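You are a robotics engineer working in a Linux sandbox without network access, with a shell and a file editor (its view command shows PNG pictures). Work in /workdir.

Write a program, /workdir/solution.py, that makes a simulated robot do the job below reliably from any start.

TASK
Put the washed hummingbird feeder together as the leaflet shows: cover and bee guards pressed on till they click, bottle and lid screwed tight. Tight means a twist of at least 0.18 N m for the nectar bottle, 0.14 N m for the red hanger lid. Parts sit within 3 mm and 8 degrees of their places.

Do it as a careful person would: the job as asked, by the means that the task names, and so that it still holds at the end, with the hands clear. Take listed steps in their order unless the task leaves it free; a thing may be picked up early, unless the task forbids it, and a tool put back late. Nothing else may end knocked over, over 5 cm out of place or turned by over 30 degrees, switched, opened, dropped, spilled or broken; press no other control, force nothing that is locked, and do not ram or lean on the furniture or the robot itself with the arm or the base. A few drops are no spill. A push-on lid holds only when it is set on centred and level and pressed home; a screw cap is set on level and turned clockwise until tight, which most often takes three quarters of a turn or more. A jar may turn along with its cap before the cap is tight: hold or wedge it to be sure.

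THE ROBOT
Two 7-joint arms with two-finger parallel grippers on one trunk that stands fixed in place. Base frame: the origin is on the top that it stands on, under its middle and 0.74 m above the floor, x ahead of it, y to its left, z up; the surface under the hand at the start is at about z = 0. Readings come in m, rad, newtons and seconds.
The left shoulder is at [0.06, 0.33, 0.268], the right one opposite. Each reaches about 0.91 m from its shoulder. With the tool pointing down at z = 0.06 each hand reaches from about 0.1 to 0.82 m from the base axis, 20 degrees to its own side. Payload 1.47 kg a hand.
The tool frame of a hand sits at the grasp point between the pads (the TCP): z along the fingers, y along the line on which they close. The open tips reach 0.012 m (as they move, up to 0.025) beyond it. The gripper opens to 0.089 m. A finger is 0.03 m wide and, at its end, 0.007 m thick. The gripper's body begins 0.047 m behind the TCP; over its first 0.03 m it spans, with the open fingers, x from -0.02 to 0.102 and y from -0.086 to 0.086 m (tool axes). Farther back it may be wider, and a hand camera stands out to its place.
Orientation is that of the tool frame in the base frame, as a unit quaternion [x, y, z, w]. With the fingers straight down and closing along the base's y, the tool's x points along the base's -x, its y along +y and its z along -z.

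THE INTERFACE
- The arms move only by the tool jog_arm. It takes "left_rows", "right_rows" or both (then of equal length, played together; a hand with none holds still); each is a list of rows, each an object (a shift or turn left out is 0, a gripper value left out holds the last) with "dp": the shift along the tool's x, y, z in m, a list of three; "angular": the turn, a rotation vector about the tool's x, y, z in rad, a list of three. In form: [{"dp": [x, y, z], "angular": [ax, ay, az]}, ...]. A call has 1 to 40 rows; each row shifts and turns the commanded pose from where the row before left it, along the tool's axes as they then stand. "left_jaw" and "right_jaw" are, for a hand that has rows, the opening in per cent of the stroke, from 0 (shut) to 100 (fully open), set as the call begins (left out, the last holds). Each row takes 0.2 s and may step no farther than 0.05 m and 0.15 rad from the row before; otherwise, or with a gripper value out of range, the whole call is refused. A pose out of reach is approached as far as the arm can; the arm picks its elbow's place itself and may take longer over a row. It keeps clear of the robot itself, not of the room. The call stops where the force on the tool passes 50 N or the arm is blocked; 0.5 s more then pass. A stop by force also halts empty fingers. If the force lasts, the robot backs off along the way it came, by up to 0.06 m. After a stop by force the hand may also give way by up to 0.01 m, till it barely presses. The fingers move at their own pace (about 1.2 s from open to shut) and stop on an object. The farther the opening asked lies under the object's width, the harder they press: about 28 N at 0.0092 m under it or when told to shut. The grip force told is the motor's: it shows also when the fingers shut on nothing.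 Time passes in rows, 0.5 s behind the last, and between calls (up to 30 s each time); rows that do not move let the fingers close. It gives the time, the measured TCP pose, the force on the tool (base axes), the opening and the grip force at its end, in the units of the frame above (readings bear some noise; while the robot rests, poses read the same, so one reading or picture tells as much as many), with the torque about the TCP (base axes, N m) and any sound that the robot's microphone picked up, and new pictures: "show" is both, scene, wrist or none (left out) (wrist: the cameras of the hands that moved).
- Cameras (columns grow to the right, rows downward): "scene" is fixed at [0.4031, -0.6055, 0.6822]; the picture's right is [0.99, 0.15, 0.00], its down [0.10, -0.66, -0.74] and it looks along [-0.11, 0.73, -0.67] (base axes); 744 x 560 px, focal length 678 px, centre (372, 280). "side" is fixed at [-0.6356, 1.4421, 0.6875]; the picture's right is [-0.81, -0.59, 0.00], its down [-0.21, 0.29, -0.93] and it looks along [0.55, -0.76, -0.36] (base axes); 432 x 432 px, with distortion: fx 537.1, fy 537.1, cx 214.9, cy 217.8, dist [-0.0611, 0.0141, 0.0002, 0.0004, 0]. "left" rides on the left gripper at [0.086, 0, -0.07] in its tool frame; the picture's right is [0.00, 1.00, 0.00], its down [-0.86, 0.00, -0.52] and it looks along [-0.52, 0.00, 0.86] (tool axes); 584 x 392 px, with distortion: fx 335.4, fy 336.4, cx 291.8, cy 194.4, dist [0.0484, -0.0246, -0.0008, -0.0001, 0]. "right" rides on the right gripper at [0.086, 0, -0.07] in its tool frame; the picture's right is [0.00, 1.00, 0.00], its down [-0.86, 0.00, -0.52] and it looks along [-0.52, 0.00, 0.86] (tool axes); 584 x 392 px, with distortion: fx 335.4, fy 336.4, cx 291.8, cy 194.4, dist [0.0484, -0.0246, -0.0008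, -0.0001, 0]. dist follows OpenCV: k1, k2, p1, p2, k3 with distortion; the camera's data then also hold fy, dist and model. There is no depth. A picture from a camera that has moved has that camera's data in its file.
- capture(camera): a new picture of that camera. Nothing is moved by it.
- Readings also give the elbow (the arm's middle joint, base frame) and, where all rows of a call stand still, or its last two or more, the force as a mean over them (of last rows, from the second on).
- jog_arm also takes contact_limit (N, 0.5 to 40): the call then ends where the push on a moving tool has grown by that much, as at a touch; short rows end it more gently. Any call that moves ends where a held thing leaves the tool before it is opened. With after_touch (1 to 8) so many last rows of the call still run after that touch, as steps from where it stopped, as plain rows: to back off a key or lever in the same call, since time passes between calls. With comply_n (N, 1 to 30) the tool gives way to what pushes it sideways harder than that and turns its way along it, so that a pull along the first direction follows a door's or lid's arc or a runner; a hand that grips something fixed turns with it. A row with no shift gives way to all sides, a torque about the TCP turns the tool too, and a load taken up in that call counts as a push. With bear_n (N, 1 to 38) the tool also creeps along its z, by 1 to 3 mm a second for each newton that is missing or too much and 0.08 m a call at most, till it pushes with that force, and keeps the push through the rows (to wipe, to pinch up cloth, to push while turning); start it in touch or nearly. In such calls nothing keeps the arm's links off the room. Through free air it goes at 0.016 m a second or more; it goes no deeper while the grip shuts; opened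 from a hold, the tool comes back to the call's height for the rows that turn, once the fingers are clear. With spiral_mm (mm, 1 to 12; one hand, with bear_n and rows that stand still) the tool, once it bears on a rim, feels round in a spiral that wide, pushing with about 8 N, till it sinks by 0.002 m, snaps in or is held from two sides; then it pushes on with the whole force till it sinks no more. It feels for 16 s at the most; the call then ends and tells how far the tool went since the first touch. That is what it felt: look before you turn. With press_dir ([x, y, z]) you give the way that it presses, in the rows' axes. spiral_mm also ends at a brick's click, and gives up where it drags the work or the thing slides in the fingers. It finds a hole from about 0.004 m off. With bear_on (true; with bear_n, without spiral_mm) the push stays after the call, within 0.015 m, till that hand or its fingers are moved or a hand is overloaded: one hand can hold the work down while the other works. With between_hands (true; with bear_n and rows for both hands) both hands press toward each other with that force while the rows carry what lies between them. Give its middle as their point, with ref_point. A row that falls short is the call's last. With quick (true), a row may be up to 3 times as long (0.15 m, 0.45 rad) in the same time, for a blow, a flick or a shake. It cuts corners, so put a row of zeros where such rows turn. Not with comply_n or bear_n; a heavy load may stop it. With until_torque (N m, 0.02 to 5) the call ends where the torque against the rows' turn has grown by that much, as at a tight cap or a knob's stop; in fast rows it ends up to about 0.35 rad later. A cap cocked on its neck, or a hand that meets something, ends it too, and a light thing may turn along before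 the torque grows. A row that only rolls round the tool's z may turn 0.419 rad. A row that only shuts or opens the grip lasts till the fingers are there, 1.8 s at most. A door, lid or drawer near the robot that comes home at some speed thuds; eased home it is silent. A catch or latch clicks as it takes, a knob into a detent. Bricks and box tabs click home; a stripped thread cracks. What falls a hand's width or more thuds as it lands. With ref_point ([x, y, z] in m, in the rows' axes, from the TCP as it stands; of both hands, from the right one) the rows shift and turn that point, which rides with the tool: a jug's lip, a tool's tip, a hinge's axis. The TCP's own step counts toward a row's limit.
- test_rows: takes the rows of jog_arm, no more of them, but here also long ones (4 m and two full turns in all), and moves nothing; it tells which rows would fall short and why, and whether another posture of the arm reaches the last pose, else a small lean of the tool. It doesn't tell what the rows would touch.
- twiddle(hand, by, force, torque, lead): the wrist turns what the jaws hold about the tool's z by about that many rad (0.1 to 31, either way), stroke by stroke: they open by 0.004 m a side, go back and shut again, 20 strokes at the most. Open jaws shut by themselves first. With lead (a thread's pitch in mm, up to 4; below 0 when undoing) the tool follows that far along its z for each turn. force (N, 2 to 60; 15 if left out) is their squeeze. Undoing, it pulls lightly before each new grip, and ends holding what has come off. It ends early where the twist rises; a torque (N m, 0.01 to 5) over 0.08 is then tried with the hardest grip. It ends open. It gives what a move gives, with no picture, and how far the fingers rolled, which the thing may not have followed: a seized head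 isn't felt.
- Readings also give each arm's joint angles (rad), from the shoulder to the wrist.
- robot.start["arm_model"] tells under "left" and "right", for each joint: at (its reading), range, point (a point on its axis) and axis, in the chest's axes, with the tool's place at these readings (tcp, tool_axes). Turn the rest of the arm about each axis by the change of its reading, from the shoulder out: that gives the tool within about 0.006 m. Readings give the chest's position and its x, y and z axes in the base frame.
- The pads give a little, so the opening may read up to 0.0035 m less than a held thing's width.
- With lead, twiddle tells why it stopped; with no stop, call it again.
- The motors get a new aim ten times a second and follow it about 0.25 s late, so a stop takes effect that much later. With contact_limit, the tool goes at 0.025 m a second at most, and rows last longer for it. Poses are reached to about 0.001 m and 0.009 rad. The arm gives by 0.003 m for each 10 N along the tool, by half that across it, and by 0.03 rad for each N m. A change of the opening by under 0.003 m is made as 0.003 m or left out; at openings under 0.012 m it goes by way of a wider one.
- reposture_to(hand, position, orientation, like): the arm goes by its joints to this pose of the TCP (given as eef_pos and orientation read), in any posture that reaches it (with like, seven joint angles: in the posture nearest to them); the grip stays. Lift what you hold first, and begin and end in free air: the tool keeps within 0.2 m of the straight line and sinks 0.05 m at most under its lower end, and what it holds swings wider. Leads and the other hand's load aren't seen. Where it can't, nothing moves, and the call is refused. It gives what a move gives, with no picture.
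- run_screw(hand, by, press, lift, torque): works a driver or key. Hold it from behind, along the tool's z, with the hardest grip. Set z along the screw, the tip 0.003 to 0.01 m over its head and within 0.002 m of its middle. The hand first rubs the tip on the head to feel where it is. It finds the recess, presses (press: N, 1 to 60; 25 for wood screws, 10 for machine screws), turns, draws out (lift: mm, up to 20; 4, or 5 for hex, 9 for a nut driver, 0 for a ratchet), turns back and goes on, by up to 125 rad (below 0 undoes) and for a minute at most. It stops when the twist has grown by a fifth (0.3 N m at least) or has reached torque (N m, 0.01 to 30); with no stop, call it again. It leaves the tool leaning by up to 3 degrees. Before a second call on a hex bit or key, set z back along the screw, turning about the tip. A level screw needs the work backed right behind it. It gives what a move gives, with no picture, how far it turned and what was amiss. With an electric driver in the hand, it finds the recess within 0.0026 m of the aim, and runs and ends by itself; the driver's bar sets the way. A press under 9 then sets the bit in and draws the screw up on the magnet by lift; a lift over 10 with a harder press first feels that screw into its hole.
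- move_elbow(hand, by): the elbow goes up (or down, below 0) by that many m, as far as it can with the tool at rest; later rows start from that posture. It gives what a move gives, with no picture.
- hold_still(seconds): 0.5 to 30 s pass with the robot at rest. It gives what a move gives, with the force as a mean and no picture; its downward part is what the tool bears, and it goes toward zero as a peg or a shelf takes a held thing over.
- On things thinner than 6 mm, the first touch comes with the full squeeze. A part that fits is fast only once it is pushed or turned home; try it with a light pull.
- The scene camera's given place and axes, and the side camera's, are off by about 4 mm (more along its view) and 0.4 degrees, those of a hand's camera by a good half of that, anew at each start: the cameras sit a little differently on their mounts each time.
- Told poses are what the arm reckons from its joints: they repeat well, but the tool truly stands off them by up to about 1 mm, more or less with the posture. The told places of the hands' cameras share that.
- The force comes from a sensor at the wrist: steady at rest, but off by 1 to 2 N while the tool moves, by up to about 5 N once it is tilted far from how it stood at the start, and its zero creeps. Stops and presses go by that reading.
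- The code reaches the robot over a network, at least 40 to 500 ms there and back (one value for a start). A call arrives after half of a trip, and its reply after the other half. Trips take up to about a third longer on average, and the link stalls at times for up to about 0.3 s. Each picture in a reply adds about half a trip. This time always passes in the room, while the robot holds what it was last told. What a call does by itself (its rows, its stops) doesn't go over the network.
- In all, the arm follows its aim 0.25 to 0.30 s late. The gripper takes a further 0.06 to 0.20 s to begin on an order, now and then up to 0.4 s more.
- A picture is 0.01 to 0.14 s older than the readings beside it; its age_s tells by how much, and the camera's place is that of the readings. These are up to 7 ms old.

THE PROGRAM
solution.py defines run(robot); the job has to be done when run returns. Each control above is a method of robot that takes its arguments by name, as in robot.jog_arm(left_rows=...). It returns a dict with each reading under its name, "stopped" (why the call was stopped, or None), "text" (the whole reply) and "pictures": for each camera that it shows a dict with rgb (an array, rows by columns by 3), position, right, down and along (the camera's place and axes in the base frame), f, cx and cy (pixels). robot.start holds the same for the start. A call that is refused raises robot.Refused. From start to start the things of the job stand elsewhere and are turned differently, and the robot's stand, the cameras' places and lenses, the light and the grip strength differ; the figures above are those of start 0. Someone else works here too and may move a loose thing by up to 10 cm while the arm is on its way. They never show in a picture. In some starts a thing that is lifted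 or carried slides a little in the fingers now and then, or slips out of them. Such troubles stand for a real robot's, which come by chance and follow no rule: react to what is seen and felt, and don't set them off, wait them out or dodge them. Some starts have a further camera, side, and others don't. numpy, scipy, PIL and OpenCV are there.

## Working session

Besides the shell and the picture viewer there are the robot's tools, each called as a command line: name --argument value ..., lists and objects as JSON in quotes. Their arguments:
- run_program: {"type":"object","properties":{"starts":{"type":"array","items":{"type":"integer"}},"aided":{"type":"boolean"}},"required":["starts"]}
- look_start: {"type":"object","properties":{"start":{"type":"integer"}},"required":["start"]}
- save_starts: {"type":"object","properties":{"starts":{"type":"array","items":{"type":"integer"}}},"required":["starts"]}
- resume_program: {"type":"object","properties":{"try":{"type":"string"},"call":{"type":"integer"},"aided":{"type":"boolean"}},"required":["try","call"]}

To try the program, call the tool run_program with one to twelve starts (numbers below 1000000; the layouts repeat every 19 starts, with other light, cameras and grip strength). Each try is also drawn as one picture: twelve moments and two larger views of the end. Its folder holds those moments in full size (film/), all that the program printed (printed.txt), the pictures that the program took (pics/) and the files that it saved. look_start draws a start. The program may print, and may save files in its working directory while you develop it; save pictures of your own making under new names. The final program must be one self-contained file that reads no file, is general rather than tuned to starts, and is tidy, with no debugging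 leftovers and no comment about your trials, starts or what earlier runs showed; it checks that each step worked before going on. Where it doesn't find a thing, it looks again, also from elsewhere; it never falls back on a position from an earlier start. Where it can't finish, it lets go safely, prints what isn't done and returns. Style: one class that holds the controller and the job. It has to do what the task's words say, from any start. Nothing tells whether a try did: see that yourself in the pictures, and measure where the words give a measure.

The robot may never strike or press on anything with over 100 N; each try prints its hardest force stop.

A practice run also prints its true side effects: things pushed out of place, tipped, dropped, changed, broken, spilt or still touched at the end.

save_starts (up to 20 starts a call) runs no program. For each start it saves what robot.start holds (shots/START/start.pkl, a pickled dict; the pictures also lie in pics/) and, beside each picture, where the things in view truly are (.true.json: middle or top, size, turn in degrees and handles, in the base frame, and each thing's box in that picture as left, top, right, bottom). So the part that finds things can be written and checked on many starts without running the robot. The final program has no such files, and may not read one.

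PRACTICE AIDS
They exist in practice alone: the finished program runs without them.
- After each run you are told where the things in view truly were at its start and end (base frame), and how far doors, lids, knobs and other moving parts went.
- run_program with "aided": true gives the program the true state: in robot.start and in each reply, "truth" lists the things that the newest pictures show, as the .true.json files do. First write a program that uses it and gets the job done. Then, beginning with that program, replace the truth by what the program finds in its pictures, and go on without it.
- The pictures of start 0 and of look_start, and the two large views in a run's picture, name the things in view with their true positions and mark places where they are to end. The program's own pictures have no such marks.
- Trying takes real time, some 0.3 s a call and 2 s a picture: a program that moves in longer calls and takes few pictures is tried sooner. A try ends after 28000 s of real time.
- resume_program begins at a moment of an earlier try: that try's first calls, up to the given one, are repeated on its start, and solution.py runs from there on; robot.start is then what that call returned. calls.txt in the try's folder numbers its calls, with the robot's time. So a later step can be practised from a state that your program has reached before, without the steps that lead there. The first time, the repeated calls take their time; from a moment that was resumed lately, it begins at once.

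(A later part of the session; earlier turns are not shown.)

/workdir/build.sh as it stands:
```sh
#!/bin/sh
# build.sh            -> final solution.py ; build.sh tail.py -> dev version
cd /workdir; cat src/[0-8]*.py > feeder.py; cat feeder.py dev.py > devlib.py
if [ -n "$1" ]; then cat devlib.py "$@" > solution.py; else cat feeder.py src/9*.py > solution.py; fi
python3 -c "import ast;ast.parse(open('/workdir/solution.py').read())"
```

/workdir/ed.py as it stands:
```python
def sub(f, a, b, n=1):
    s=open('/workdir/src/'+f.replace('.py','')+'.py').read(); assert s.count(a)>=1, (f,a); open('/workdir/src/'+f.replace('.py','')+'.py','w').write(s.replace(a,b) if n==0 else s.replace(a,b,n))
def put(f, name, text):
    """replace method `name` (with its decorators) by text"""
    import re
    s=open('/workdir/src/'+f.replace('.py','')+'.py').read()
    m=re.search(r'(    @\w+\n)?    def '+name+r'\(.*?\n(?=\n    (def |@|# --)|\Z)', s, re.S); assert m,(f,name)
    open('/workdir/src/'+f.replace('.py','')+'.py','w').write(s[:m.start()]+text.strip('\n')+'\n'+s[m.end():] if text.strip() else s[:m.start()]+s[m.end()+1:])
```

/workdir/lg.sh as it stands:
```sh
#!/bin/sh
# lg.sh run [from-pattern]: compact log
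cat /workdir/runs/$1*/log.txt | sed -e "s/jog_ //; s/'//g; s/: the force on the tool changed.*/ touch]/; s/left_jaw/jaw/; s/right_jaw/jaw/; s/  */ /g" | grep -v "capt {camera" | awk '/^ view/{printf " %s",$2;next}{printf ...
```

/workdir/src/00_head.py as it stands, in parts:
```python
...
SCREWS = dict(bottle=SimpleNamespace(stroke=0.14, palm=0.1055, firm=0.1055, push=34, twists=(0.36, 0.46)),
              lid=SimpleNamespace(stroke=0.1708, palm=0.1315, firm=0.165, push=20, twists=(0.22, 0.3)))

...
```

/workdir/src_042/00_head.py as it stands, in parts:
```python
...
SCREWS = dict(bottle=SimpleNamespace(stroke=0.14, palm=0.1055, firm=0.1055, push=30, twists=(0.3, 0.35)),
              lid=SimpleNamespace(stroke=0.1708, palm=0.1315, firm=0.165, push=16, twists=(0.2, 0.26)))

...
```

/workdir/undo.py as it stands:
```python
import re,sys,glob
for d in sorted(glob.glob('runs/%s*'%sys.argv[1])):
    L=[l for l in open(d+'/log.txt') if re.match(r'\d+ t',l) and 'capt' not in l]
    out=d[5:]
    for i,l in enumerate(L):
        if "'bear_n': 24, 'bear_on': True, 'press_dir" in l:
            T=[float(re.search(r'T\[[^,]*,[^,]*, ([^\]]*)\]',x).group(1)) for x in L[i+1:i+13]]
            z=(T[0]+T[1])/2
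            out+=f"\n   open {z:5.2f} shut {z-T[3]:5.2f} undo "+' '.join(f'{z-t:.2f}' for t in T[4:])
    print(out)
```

run_program --starts '[532,533,534,535,536,539,541,542]' --aided true

```text
start 532: the program ran to its end; ended at 1154 s after 515 calls; force stops 0; side effects: none; picture: runs/050_start532/film.png
truly, at the start (base frame, m): nectar basin middle [0.337, 0.223, 0.015], turned -180.0 degrees; green perch ring middle [0.306, 0.481, 0.006], turned 153.0 degrees; white feeder flower middle [0.612, 0.37, 0.006], turned -92.0 degrees; white feeder flower middle [0.546, 0.143, 0.006], turned 68.0 degrees; white feeder flower middle [0.411, 0.095, 0.006], turned -109.0 degrees; white feeder flower middle [0.485, 0.15, 0.006], turned -168.0 degrees; black seal ring middle [0.291, -0.121, 0.003], turned -90.0 degrees; red basin cover middle [0.173, -0.177, 0.016], turned 18.0 degrees; yellow bee guard middle [0.571, -0.024, 0.007], turned 49.0 degrees; yellow bee guard middle [0.476, 0.076, 0.007], turned 107.0 degrees; yellow bee guard middle [0.168, 0.212, 0.007], turned 10.0 degrees; yellow bee guard middle [0.286, 0.093, 0.007], turned -125.0 degrees; nectar bottle middle [0.358, 0.013, 0.028], turned 18.0 degrees; red hanger lid middle [0.498, 0.009, 0.018], turned -105.0 degrees; leaflet middle [0.712, 0.107, 0.133], turned -86.0 degrees
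truly, at the end (base frame, m): nectar basin middle [0.373, 0.244, 0.015], turned 167.0 degrees; green perch ring middle [0.373, 0.243, 0.01], turned 136.0 degrees; white feeder flower middle [0.366, 0.203, 0.04], turned -100.0 degrees; white feeder flower middle [0.333, 0.252, 0.04], turned -47.0 degrees; white feeder flower middle [0.414, 0.236, 0.04], turned 170.0 degrees; white feeder flower middle [0.381, 0.284, 0.04], turned 80.0 degrees; black seal ring middle [0.373, 0.244, 0.037], turned -162.0 degrees; red basin cover middle [0.373, 0.244, 0.038], turned 34.0 degrees; yellow bee guard middle [0.366, 0.203, 0.053], turned -67.0 degrees; yellow bee guard middle [0.333, 0.251, 0.053], turned -9.0 degrees; yellow bee guard middle [0.381, 0.284, 0.053], turned 30.0 degrees; yellow bee guard middle [0.414, 0.236, 0.053], turned -59.0 degrees; nectar bottle middle [0.373, 0.244, 0.096], turned -68.0 degrees; red hanger lid middle [0.373, 0.244, 0.16], turned -107.0 degrees; leaflet middle [0.712, 0.107, 0.133], turned -86.0 degrees
Setback in placing perch 1 of 1: the perch slipped out of the left hand
UNDO bottle grip 27.3 1:0.33 1:0.32 3:0.25 4:0.18 6:0.17 7:0.11 9:0.09 10:0.06
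UNDO lid grip 27.1 1:0.15 3:0.14 4:0.15 4:0.14 6:0.15 7:0.13 7:0.10 9:0.13

start 533: the program ran to its end; ended at 1017 s after 528 calls; force stops 0; side effects: none; picture: runs/050_start533/film.png
truly, at the start (base frame, m): nectar basin middle [0.381, 0.204, 0.015], turned 1.0 degrees; green perch ring middle [0.282, 0.503, 0.006], turned 170.0 degrees; white feeder flower middle [0.428, 0.444, 0.006], turned 82.0 degrees; white feeder flower middle [0.475, 0.329, 0.006], turned 101.0 degrees; white feeder flower middle [0.414, 0.046, 0.006], turned 71.0 degrees; white feeder flower middle [0.531, 0.203, 0.006], turned 155.0 degrees; black seal ring middle [0.231, -0.106, 0.003], turned -75.0 degrees; red basin cover middle [0.204, 0.094, 0.016], turned 56.0 degrees; yellow bee guard middle [0.538, 0.366, 0.007], turned 64.0 degrees; yellow bee guard middle [0.471, 0.283, 0.007], turned 166.0 degrees; yellow bee guard middle [0.528, 0.01, 0.007], turned 20.0 degrees; yellow bee guard middle [0.291, 0.245, 0.007], turned -169.0 degrees; nectar bottle middle [0.415, -0.18, 0.028], turned -68.0 degrees; red hanger lid middle [0.257, -0.219, 0.018], turned -115.0 degrees; leaflet middle [0.692, 0.253, 0.133], turned -95.0 degrees
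truly, at the end (base frame, m): nectar basin middle [0.44, 0.193, 0.015], turned -5.0 degrees; green perch ring middle [0.439, 0.194, 0.01], turned 167.0 degrees; white feeder flower middle [0.454, 0.156, 0.04], turned 148.0 degrees; white feeder flower middle [0.401, 0.178, 0.04], turned 22.0 degrees; white feeder flower middle [0.477, 0.209, 0.04], turned 94.0 degrees; white feeder flower middle [0.424, 0.231, 0.04], turned -140.0 degrees; black seal ring middle [0.439, 0.192, 0.037], turned -55.0 degrees; red basin cover middle [0.44, 0.193, 0.038], turned 67.0 degrees; yellow bee guard middle [0.455, 0.155, 0.053], turned 132.0 degrees; yellow bee guard middle [0.478, 0.209, 0.053], turned 63.0 degrees; yellow bee guard middle [0.402, 0.178, 0.053], turned 84.0 degrees; yellow bee guard middle [0.424, 0.232, 0.053], turned 97.0 degrees; nectar bottle middle [0.44, 0.193, 0.096], turned -108.0 degrees; red hanger lid middle [0.44, 0.193, 0.16], turned -114.0 degrees; leaflet middle [0.692, 0.253, 0.133], turned -95.0 degrees
Setback in placing basin 1 of 1: the fingers did not get hold of the basin
UNDO bottle grip 26.9 1:0.34 2:0.25 4:0.28 5:0.22 6:0.18 7:0.16 9:0.13 11:0.10
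UNDO lid grip 28.0 0:0.17 1:0.15 3:0.16 3:0.17 5:0.17 6:0.15 7:0.17 8:0.16

start 534: the program ran to its end; ended at 1187 s after 541 calls; force stops 0; side effects: none; picture: runs/050_start534/film.png
truly, at the start (base frame, m): nectar basin middle [0.421, 0.306, 0.015], turned -14.0 degrees; green perch ring middle [0.195, 0.51, 0.006], turned 58.0 degrees; white feeder flower middle [0.371, 0.546, 0.006], turned 93.0 degrees; white feeder flower middle [0.425, 0.499, 0.006], turned 132.0 degrees; white feeder flower middle [0.449, 0.437, 0.006], turned -66.0 degrees; white feeder flower middle [0.209, 0.126, 0.006], turned -45.0 degrees; black seal ring middle [0.278, 0.026, 0.003], turned 8.0 degrees; red basin cover middle [0.394, 0.01, 0.016], turned 88.0 degrees; yellow bee guard middle [0.242, 0.204, 0.007], turned -93.0 degrees; yellow bee guard middle [0.422, 0.183, 0.007], turned -85.0 degrees; yellow bee guard middle [0.286, 0.151, 0.007], turned 90.0 degrees; yellow bee guard middle [0.506, 0.159, 0.007], turned -10.0 degrees; nectar bottle middle [0.294, -0.184, 0.028], turned 101.0 degrees; red hanger lid middle [0.184, -0.131, 0.018], turned -136.0 degrees; leaflet middle [0.697, 0.301, 0.133], turned -90.0 degrees
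truly, at the end (base frame, m): nectar basin middle [0.457, 0.304, 0.015], turned -29.0 degrees; green perch ring middle [0.457, 0.305, 0.01], turned 42.0 degrees; white feeder flower middle [0.416, 0.312, 0.04], turned -12.0 degrees; white feeder flower middle [0.465, 0.344, 0.04], turned -175.0 degrees; white feeder flower middle [0.497, 0.296, 0.04], turned -121.0 degrees; white feeder flower middle [0.448, 0.264, 0.04], turned 7.0 degrees; black seal ring middle [0.457, 0.303, 0.037], turned 18.0 degrees; red basin cover middle [0.457, 0.304, 0.038], turned 33.0 degrees; yellow bee guard middle [0.448, 0.264, 0.053], turned -29.0 degrees; yellow bee guard middle [0.497, 0.295, 0.053], turned -20.0 degrees; yellow bee guard middle [0.417, 0.312, 0.053], turned 154.0 degrees; yellow bee guard middle [0.465, 0.344, 0.053], turned 54.0 degrees; nectar bottle middle [0.457, 0.304, 0.096], turned 15.0 degrees; red hanger lid middle [0.457, 0.304, 0.16], turned -134.0 degrees; leaflet middle [0.697, 0.301, 0.133], turned -90.0 degrees
UNDO bottle grip 27.1 1:0.21 2:0.13 4:0.09 5:0.08 6:0.04 7:0.03 8:-0.01 10:-0.02
UNDO lid grip 27.2 1:0.16 2:0.16 3:0.18 4:0.15 5:0.16 6:0.18 7:0.16 9:0.14

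start 535: the program ran to its end; ended at 1095 s after 511 calls; force stops 0; side effects: none; picture: runs/050_start535/film.png
truly, at the start (base frame, m): nectar basin middle [0.431, 0.288, 0.015], turned 86.0 degrees; green perch ring middle [0.27, 0.514, 0.006], turned 36.0 degrees; white feeder flower middle [0.519, 0.517, 0.006], turned 127.0 degrees; white feeder flower middle [0.479, 0.172, 0.006], turned -147.0 degrees; white feeder flower middle [0.451, 0.582, 0.006], turned -87.0 degrees; white feeder flower middle [0.319, 0.258, 0.006], turned 36.0 degrees; black seal ring middle [0.181, -0.02, 0.003], turned 117.0 degrees; red basin cover middle [0.34, 0.058, 0.016], turned -169.0 degrees; yellow bee guard middle [0.573, 0.359, 0.007], turned -121.0 degrees; yellow bee guard middle [0.418, 0.428, 0.007], turned 22.0 degrees; yellow bee guard middle [0.229, 0.175, 0.007], turned 148.0 degrees; yellow bee guard middle [0.187, -0.165, 0.007], turned -117.0 degrees; nectar bottle middle [0.522, 0.018, 0.028], turned -108.0 degrees; red hanger lid middle [0.358, -0.137, 0.018], turned -118.0 degrees; leaflet middle [0.723, 0.319, 0.133], turned -88.0 degrees
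truly, at the end (base frame, m): nectar basin middle [0.418, 0.268, 0.015], turned 92.0 degrees; green perch ring middle [0.417, 0.268, 0.01], turned 41.0 degrees; white feeder flower middle [0.378, 0.279, 0.04], turned -159.0 degrees; white feeder flower middle [0.429, 0.308, 0.04], turned -176.0 degrees; white feeder flower middle [0.407, 0.229, 0.04], turned -178.0 degrees; white feeder flower middle [0.457, 0.258, 0.04], turned 21.0 degrees; black seal ring middle [0.418, 0.268, 0.037], turned 48.0 degrees; red basin cover middle [0.418, 0.268, 0.038], turned -150.0 degrees; yellow bee guard middle [0.428, 0.308, 0.053], turned -172.0 degrees; yellow bee guard middle [0.457, 0.258, 0.053], turned 107.0 degrees; yellow bee guard middle [0.378, 0.279, 0.053], turned 43.0 degrees; yellow bee guard middle [0.407, 0.229, 0.053], turned 137.0 degrees; nectar bottle middle [0.418, 0.268, 0.096], turned -121.0 degrees; red hanger lid middle [0.418, 0.268, 0.16], turned -109.0 degrees; leaflet middle [0.723, 0.319, 0.133], turned -88.0 degrees
Setback in placing cover 1 of 1: the cover has moved
Setback in placing bottle 1 of 1: the bottle slipped out of the left hand
UNDO bottle grip 28.0 1:0.30 1:0.38 2:0.34 3:0.30 4:0.29 6:0.25 7:0.24 8:0.18
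UNDO lid grip 26.8 0:0.13 1:0.13 2:0.13 4:0.14 4:0.13 5:0.14 7:0.10 7:0.10

start 536: the program ran to its end; ended at 1135 s after 576 calls; force stops 0; side effects: none; picture: runs/050_start536/film.png
truly, at the start (base frame, m): nectar basin middle [0.596, -0.001, 0.015], turned 108.0 degrees; green perch ring middle [0.314, -0.174, 0.006], turned -141.0 degrees; white feeder flower middle [0.545, 0.134, 0.006], turned 114.0 degrees; white feeder flower middle [0.405, 0.099, 0.006], turned 175.0 degrees; white feeder flower middle [0.161, 0.039, 0.006], turned -53.0 degrees; white feeder flower middle [0.45, 0.016, 0.006], turned -84.0 degrees; black seal ring middle [0.691, 0.12, 0.003], turned 23.0 degrees; red basin cover middle [0.82, -0.113, 0.016], turned 114.0 degrees; yellow bee guard middle [0.72, 0.061, 0.007], turned 23.0 degrees; yellow bee guard middle [0.701, 0.196, 0.007], turned 1.0 degrees; yellow bee guard middle [0.507, 0.229, 0.007], turned 10.0 degrees; yellow bee guard middle [0.488, 0.188, 0.007], turned 65.0 degrees; nectar bottle middle [0.787, -0.275, 0.028], turned 31.0 degrees; red hanger lid middle [0.861, 0.08, 0.018], turned -97.0 degrees; leaflet middle [0.508, 0.378, 0.133], turned -2.0 degrees
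truly, at the end (base frame, m): nectar basin middle [0.632, 0.003, 0.015], turned 104.0 degrees; green perch ring middle [0.632, 0.003, 0.01], turned -147.0 degrees; white feeder flower middle [0.65, 0.039, 0.04], turned 63.0 degrees; white feeder flower middle [0.596, 0.021, 0.04], turned 83.0 degrees; white feeder flower middle [0.615, -0.034, 0.04], turned -115.0 degrees; white feeder flower middle [0.669, -0.015, 0.04], turned -135.0 degrees; black seal ring middle [0.633, 0.003, 0.037], turned -26.0 degrees; red basin cover middle [0.632, 0.003, 0.038], turned 109.0 degrees; yellow bee guard middle [0.669, -0.015, 0.053], turned -62.0 degrees; yellow bee guard middle [0.595, 0.021, 0.053], turned -99.0 degrees; yellow bee guard middle [0.614, -0.034, 0.053], turned -15.0 degrees; yellow bee guard middle [0.65, 0.04, 0.053], turned -19.0 degrees; nectar bottle middle [0.632, 0.003, 0.096], turned 95.0 degrees; red hanger lid middle [0.632, 0.003, 0.16], turned -84.0 degrees; leaflet middle [0.508, 0.378, 0.133], turned -2.0 degrees
Setback in placing flower 4 of 4: the flower has slid in the fingers
UNDO bottle grip 26.5 1:0.31 2:0.30 3:0.25 5:0.22 6:0.16 7:0.13 9:0.11 10:0.08
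UNDO lid grip 27.8 1:0.09 2:0.17 3:0.18 4:0.20 5:0.18 6:0.17 7:0.17 8:0.18

start 539: the program ran to its end; ended at 993 s after 548 calls; force stops 0; side effects: none; picture: runs/050_start539/film.png
truly, at the start (base frame, m): nectar basin middle [0.295, -0.093, 0.015], turned 129.0 degrees; green perch ring middle [0.22, 0.143, 0.006], turned -158.0 degrees; white feeder flower middle [0.509, 0.096, 0.006], turned -161.0 degrees; white feeder flower middle [0.434, 0.15, 0.006], turned 137.0 degrees; white feeder flower middle [0.55, -0.008, 0.006], turned -43.0 degrees; white feeder flower middle [0.225, -0.221, 0.006], turned 93.0 degrees; black seal ring middle [0.325, -0.543, 0.003], turned 83.0 degrees; red basin cover middle [0.469, -0.253, 0.016], turned -81.0 degrees; yellow bee guard middle [0.543, -0.359, 0.007], turned 38.0 degrees; yellow bee guard middle [0.316, -0.214, 0.007], turned -11.0 degrees; yellow bee guard middle [0.57, -0.133, 0.007], turned -172.0 degrees; yellow bee guard middle [0.495, -0.506, 0.007], turned 161.0 degrees; nectar bottle middle [0.444, -0.043, 0.028], turned -78.0 degrees; red hanger lid middle [0.314, -0.4, 0.018], turned 116.0 degrees; leaflet middle [0.721, -0.12, 0.133], turned -86.0 degrees
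truly, at the end (base frame, m): nectar basin middle [0.342, -0.074, 0.015], turned 126.0 degrees; green perch ring middle [0.34, -0.075, 0.01], turned -163.0 degrees; white feeder flower middle [0.317, -0.107, 0.04], turned -91.0 degrees; white feeder flower middle [0.308, -0.05, 0.04], turned 35.0 degrees; white feeder flower middle [0.366, -0.042, 0.04], turned -128.0 degrees; white feeder flower middle [0.374, -0.1, 0.04], turned 71.0 degrees; black seal ring middle [0.341, -0.074, 0.037], turned 25.0 degrees; red basin cover middle [0.342, -0.074, 0.038], turned -82.0 degrees; yellow bee guard middle [0.309, -0.05, 0.053], turned 1.0 degrees; yellow bee guard middle [0.374, -0.099, 0.053], turned -105.0 degrees; yellow bee guard middle [0.366, -0.042, 0.053], turned 91.0 degrees; yellow bee guard middle [0.317, -0.107, 0.053], turned 63.0 degrees; nectar bottle middle [0.342, -0.074, 0.096], turned -97.0 degrees; red hanger lid middle [0.342, -0.074, 0.16], turned 175.0 degrees; leaflet middle [0.721, -0.12, 0.133], turned -86.0 degrees
Setback in placing cover 1 of 1: the cover has slid in the fingers
UNDO bottle grip 27.2 0:0.17 0:0.34 0:0.39 2:0.37 2:0.35 3:0.30 5:0.27 7:0.15
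Setback in placing lid 1 of 1: the lid slipped out of the right hand
Setback in placing lid 1 of 1: the lid slipped out of the right hand
UNDO lid grip 27.4 0:0.14 0:0.24 2:0.26 2:0.26 3:0.24 4:0.29 5:0.29 6:0.26

start 541: the program ran to its end; ended at 765 s after 441 calls; force stops 0; side effects: none; picture: runs/050_start541/film.png
truly, at the start (base frame, m): nectar basin middle [0.476, 0.024, 0.015], turned 8.0 degrees; green perch ring middle [0.26, -0.086, 0.006], turned -70.0 degrees; white feeder flower middle [0.333, 0.08, 0.006], turned -174.0 degrees; white feeder flower middle [0.18, 0.059, 0.006], turned -81.0 degrees; white feeder flower middle [0.269, 0.08, 0.006], turned -59.0 degrees; white feeder flower middle [0.263, 0.139, 0.006], turned 164.0 degrees; black seal ring middle [0.648, -0.084, 0.003], turned -9.0 degrees; red basin cover middle [0.508, -0.148, 0.016], turned -83.0 degrees; yellow bee guard middle [0.462, 0.161, 0.007], turned -77.0 degrees; yellow bee guard middle [0.233, 0.192, 0.007], turned -30.0 degrees; yellow bee guard middle [0.709, 0.217, 0.007], turned -179.0 degrees; yellow bee guard middle [0.823, 0.105, 0.007], turned 164.0 degrees; nectar bottle middle [0.661, -0.217, 0.028], turned -133.0 degrees; red hanger lid middle [0.651, 0.057, 0.018], turned 49.0 degrees; leaflet middle [0.474, 0.35, 0.133], turned 0.0 degrees
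truly, at the end (base frame, m): nectar basin middle [0.506, 0.03, 0.015], turned 3.0 degrees; green perch ring middle [0.506, 0.031, 0.01], turned -72.0 degrees; white feeder flower middle [0.541, 0.01, 0.04], turned -138.0 degrees; white feeder flower middle [0.485, -0.005, 0.04], turned -12.0 degrees; white feeder flower middle [0.526, 0.066, 0.04], turned -120.0 degrees; white feeder flower middle [0.47, 0.051, 0.04], turned 78.0 degrees; black seal ring middle [0.506, 0.031, 0.037], turned -180.0 degrees; red basin cover middle [0.506, 0.03, 0.038], turned -75.0 degrees; yellow bee guard middle [0.541, 0.01, 0.053], turned -3.0 degrees; yellow bee guard middle [0.47, 0.051, 0.053], turned -76.0 degrees; yellow bee guard middle [0.526, 0.066, 0.053], turned 94.0 degrees; yellow bee guard middle [0.486, -0.005, 0.053], turned 73.0 degrees; nectar bottle middle [0.506, 0.03, 0.096], turned -38.0 degrees; red hanger lid middle [0.651, 0.057, 0.018], turned 49.0 degrees; leaflet middle [0.474, 0.35, 0.133], turned 0.0 degrees
Setback in placing seal 1 of 1: the seal slipped out of the right hand
TEST FAILED bottle TypeError("'NoneType' object is not iterable")

start 542: the program ran to its end; ended at 1190 s after 585 calls; force stops 0; side effects: none; picture: runs/050_start542/film.png
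truly, at the start (base frame, m): nectar basin middle [0.351, 0.26, 0.015], turned -92.0 degrees; green perch ring middle [0.272, 0.451, 0.006], turned -166.0 degrees; white feeder flower middle [0.427, 0.614, 0.006], turned -41.0 degrees; white feeder flower middle [0.552, 0.498, 0.006], turned 70.0 degrees; white feeder flower middle [0.514, 0.048, 0.006], turned 27.0 degrees; white feeder flower middle [0.491, 0.606, 0.006], turned 170.0 degrees; black seal ring middle [0.453, 0.225, 0.003], turned 8.0 degrees; red basin cover middle [0.195, 0.116, 0.016], turned 81.0 degrees; yellow bee guard middle [0.477, 0.323, 0.007], turned 104.0 degrees; yellow bee guard middle [0.556, 0.205, 0.007], turned -136.0 degrees; yellow bee guard middle [0.346, 0.078, 0.007], turned -76.0 degrees; yellow bee guard middle [0.299, -0.122, 0.007], turned 71.0 degrees; nectar bottle middle [0.494, -0.066, 0.028], turned 122.0 degrees; red hanger lid middle [0.382, 0.141, 0.018], turned 110.0 degrees; leaflet middle [0.718, 0.233, 0.133], turned -86.0 degrees
truly, at the end (base frame, m): nectar basin middle [0.314, -0.004, 0.015], turned -99.0 degrees; green perch ring middle [0.316, -0.004, 0.01], turned -171.0 degrees; white feeder flower middle [0.285, -0.032, 0.04], turned -136.0 degrees; white feeder flower middle [0.286, 0.026, 0.04], turned 134.0 degrees; white feeder flower middle [0.344, 0.025, 0.04], turned -28.0 degrees; white feeder flower middle [0.343, -0.033, 0.04], turned -118.0 degrees; black seal ring middle [0.314, -0.003, 0.037], turned 43.0 degrees; red basin cover middle [0.314, -0.004, 0.038], turned 89.0 degrees; yellow bee guard middle [0.285, -0.032, 0.053], turned 179.0 degrees; yellow bee guard middle [0.343, -0.033, 0.053], turned 179.0 degrees; yellow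 bee guard middle [0.344, 0.024, 0.053], turned -103.0 degrees; yellow bee guard middle [0.286, 0.026, 0.053], turned 144.0 degrees; nectar bottle middle [0.314, -0.004, 0.096], turned 94.0 degrees; red hanger lid middle [0.314, -0.004, 0.16], turned 119.0 degrees; leaflet middle [0.718, 0.233, 0.133], turned -86.0 degrees
Setback in placing perch 1 of 1: the perch slipped out of the left hand
Setback in placing flower 2 of 4: the flower has slid in the fingers
Setback in placing guard 3 of 4: the guard has moved
Setback in placing guard 3 of 4: the guard is no longer where it was
UNDO bottle grip 27.6 1:0.32 1:0.28 2:0.28 4:0.23 5:0.19 7:0.14 8:0.14 10:0.10
UNDO lid grip 26.8 1:0.20 2:0.23 3:0.19 5:0.22 5:0.20 6:0.20 7:0.20 9:0.19
```

```bash
cd /workdir && cp final_042.py solution.py; python3 undo.py 050; for d in runs/050*; do grep -h "until_torque': 0.[234]" $d/log.txt | sed -E "s/.*until_torque': ([0-9.]+)\} . \[ *[-0-9.]+ +[-0-9.]+ +([0-9.]+) *\].*(row [0-9]+).*/\1 z\2 \3;/" | cut -c1-60 | tr '\n' ' '; echo; done
```

```text
050_start532
   open -0.01 shut  0.04 undo 0.38 0.36 0.29 0.22 0.22 0.16 0.14 0.10
   open  0.03 shut  0.08 undo 0.23 0.22 0.23 0.22 0.23 0.21 0.18 0.21
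050_start533
   open  0.01 shut  0.02 undo 0.36 0.27 0.30 0.24 0.20 0.18 0.15 0.12
   open -0.02 shut  0.05 undo 0.22 0.20 0.21 0.22 0.22 0.20 0.22 0.21
050_start534
   open  0.00 shut  0.13 undo 0.34 0.26 0.22 0.21 0.17 0.16 0.12 0.11
   open  0.00 shut  0.05 undo 0.21 0.21 0.23 0.20 0.21 0.23 0.21 0.19
050_start535
   open  0.01 shut -0.07 undo 0.23 0.32 0.28 0.23 0.22 0.18 0.17 0.12
   open  0.00 shut  0.08 undo 0.21 0.21 0.21 0.22 0.21 0.22 0.18 0.18
050_start536
   open  0.02 shut  0.05 undo 0.36 0.35 0.30 0.27 0.21 0.18 0.16 0.13
   open  0.03 shut  0.04 undo 0.13 0.21 0.22 0.24 0.22 0.21 0.21 0.22
050_start539
   open -0.01 shut -0.06 undo 0.12 0.28 0.33 0.32 0.29 0.24 0.22 0.10
   open -0.01 shut -0.06 undo 0.08 0.18 0.20 0.20 0.18 0.23 0.23 0.20
050_start541
050_start542
   open  0.01 shut  0.01 undo 0.34 0.29 0.29 0.24 0.21 0.15 0.15 0.12
   open  0.01 shut  0.03 undo 0.23 0.26 0.21 0.24 0.23 0.23 0.23 0.21
0.36 z106.4 row 11; 0.46 z106.1 row 10; 0.36 z105.9 row 9; 0.46 z105.9 row 4; 0.22 z155.4 row 27; 0.3 z142.3 row 15; 
0.36 z106.7 row 8; 0.46 z106.8 row 6; 0.36 z106.2 row 10; 0.46 z106.2 row 7; 0.22 z151.1 row 25; 0.3 z132. row 19; 
0.36 z106.2 row 8; 0.46 z106.2 row 6; 0.36 z106.1 row 9; 0.46 z106.1 row 7; 0.22 z162. row 16; 0.3 z158.7 row 11; 
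0.36 z105.7 row 8; 0.46 z105.8 row 8; 0.36 z105.6 row 11; 0.46 z105.6 row 8; 0.22 z160.7 row 20; 0.3 z160.6 row 4; 
0.36 z105.8 row 9; 0.46 z106. row 10; 0.36 z105.2 row 9; 0.46 z105.5 row 5; 0.22 z160.4 row 13; 0.3 z160. row 10; 
0.36 z105.5 row 7; 0.46 z105.4 row 8; 0.36 z105.5 row 9; 0.46 z105.8 row 6; 0.22 z164.5 row 14; 0.3 z164.2 row 8; 
0.36 z105.8 row 8; 0.46 z105.7 row 6; 
0.36 z105.5 row 6; 0.46 z105.6 row 8; 0.36 z105.5 row 11; 0.46 z105.6 row 4; 0.22 z157. row 12; 0.3 z156.6 row 12; 
```

```bash
cd /workdir && python3 - <<'E'
from ed import *
sub('00_head','push=20, twists=(0.22, 0.3)','push=16, twists=(0.2, 0.26)')
E
cat ev.sh; for r in 048_start513 050_start532 050_start542; do echo == $r; W=170 ./ev.sh $r "perch slipped" 7 1; done; echo; W=170 ./ev.sh 050_start539 "lid slipped" 6 1
```

```text
#!/bin/sh
# ev.sh run pattern [before] [after] [max] : log around the first matches
W=${W:-200} /workdir/lg.sh $1 | sed -e 's/ F\[[^]]*\] T\[[^]]*\]//' | grep -m${5:-1} -B${3:-8} -A${4:-4} -E "$2"
== 048_start513
16 t43 l [346.5 522. 58. ] yaw-45 z[-0.2 0.2] gap20.1/0.1  v012
17 t44 l [346.5 522. 54.1] yaw-45 z[-0.2 0.2] gap20.1/0.2 
18 t47 {contact_limit: 6} l [346.7 521.2 31.8] yaw-45 z[-0.2 0.2] gap20.1/0.1 
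19 t48 {jaw: 0.0} l [346.7 521.2 31.8] yaw-45 z[-0.2 0.2] gap5.1/26.4 
20 t49 l [346.7 521.2 31.8] yaw-45 z[-0.2 0.2] gap5.1/27.0  v013
21 t50 l [346.4 521.1 51.9] yaw-45 z[-0. 0.3] gap5.1/27.2 
 FORGET perch [305.8 480.8 0. ] r[0. 0. 0.]
## Setback in placing perch 1 of 1: the perch slipped out of the left hand
22 t53 {jaw: 13.5} l [347. 521.6 117.8] yaw-45 z[-0.1 0.1] gap12.0/0.1  v014
== 050_start532
13 t38 l [346.1 440.9 57.8] yaw45 z[0. 0.] gap19.7/0.0  v012
14 t40 l [345.5 440.4 53.5] yaw45 z[0. 0.] gap19.7/0.2 
15 t42 {contact_limit: 6} l [346. 440.8 32.1] yaw45 z[0. 0.] gap19.7/0.1 
16 t44 {jaw: 0.0} l [345.9 440.7 32. ] yaw45 z[0. 0.] gap5.3/27.2 
17 t45 l [345.9 440.7 32. ] yaw45 z[0. 0.] gap5.3/26.2  v013
18 t47 l [345.3 440.3 51.7] yaw45 z[-0.1 -0.1] gap5.3/26.6 
 FORGET perch [305. 481.4 0. ] r[0. 0. 0.]
## Setback in placing perch 1 of 1: the perch slipped out of the left hand
19 t51 {jaw: 13.5} l [346.1 440.7 131.9] yaw45 z[-0.1 -0.1] gap12.0/0.1  v014
== 050_start542
33 t78 {jaw: 22.5} l [301. 401.4 131.5] yaw30 z[ 0. -0.1] gap20.5/0.1 
34 t80 l [301.1 400.7 58. ] yaw30 z[ 0. -0.1] gap20.5/0.1  v017
35 t82 l [301.7 400.8 53.6] yaw30 z[ 0. -0.1] gap20.5/0.1 
36 t84 {contact_limit: 6} l [301.2 400.9 31.8] yaw30 z[ 0. -0.1] gap20.5/0.0 
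37 t86 {jaw: 0.0} l [301.2 400.9 31.8] yaw30 z[ 0. -0.1] gap5.3/26.8 
38 t87 l [301.2 400.9 31.8] yaw30 z[ 0. -0.1] gap5.3/26.6  v018
 FORGET perch [272.5 451.2 0. ] r[0. 0. 0.]
## Setback in placing perch 1 of 1: the perch slipped out of the left hand
39 t90 {jaw: 13.5} l [301.2 401.1 51.4] yaw30 z[ 0. -0.1] gap12.1/0.0 

422 t750 r [ 313.3 -400.5 68.5] yaw-90 z[-0.2 -0. ] gap80.0/0.2 
423 t753 {contact_limit: 6} r [ 313.5 -400.5 24.1] yaw-90 z[-0.2 -0. ] gap80.0/0.0 
424 t755 {jaw: 0.0} r [ 313.5 -400.5 24.2] yaw-90 z[-0.2 -0. ] gap58.7/27.8 
425 t756 r [ 313.5 -400.5 24.2] yaw-90 z[-0.2 -0. ] gap58.7/27.0  v094
426 t757 r [ 313.1 -400.1 44.1] yaw-90 z[-0.2 -0. ] gap58.7/27.4 
 FORGET lid [ 313.2 -400.4 0. ] r[0. 0. 0.]
## Setback in placing lid 1 of 1: the lid slipped out of the right hand
427 t760 {jaw: 55.34} r [ 313.1 -400.1 94.6] yaw-90 z[ 0.1 -0.1] gap49.2/0.0  v095
```

```bash
cd /workdir && ./build.sh && cp solution.py final_050.py && rm -rf src_050 && cp -r src src_050
```

```text
(no output)
```

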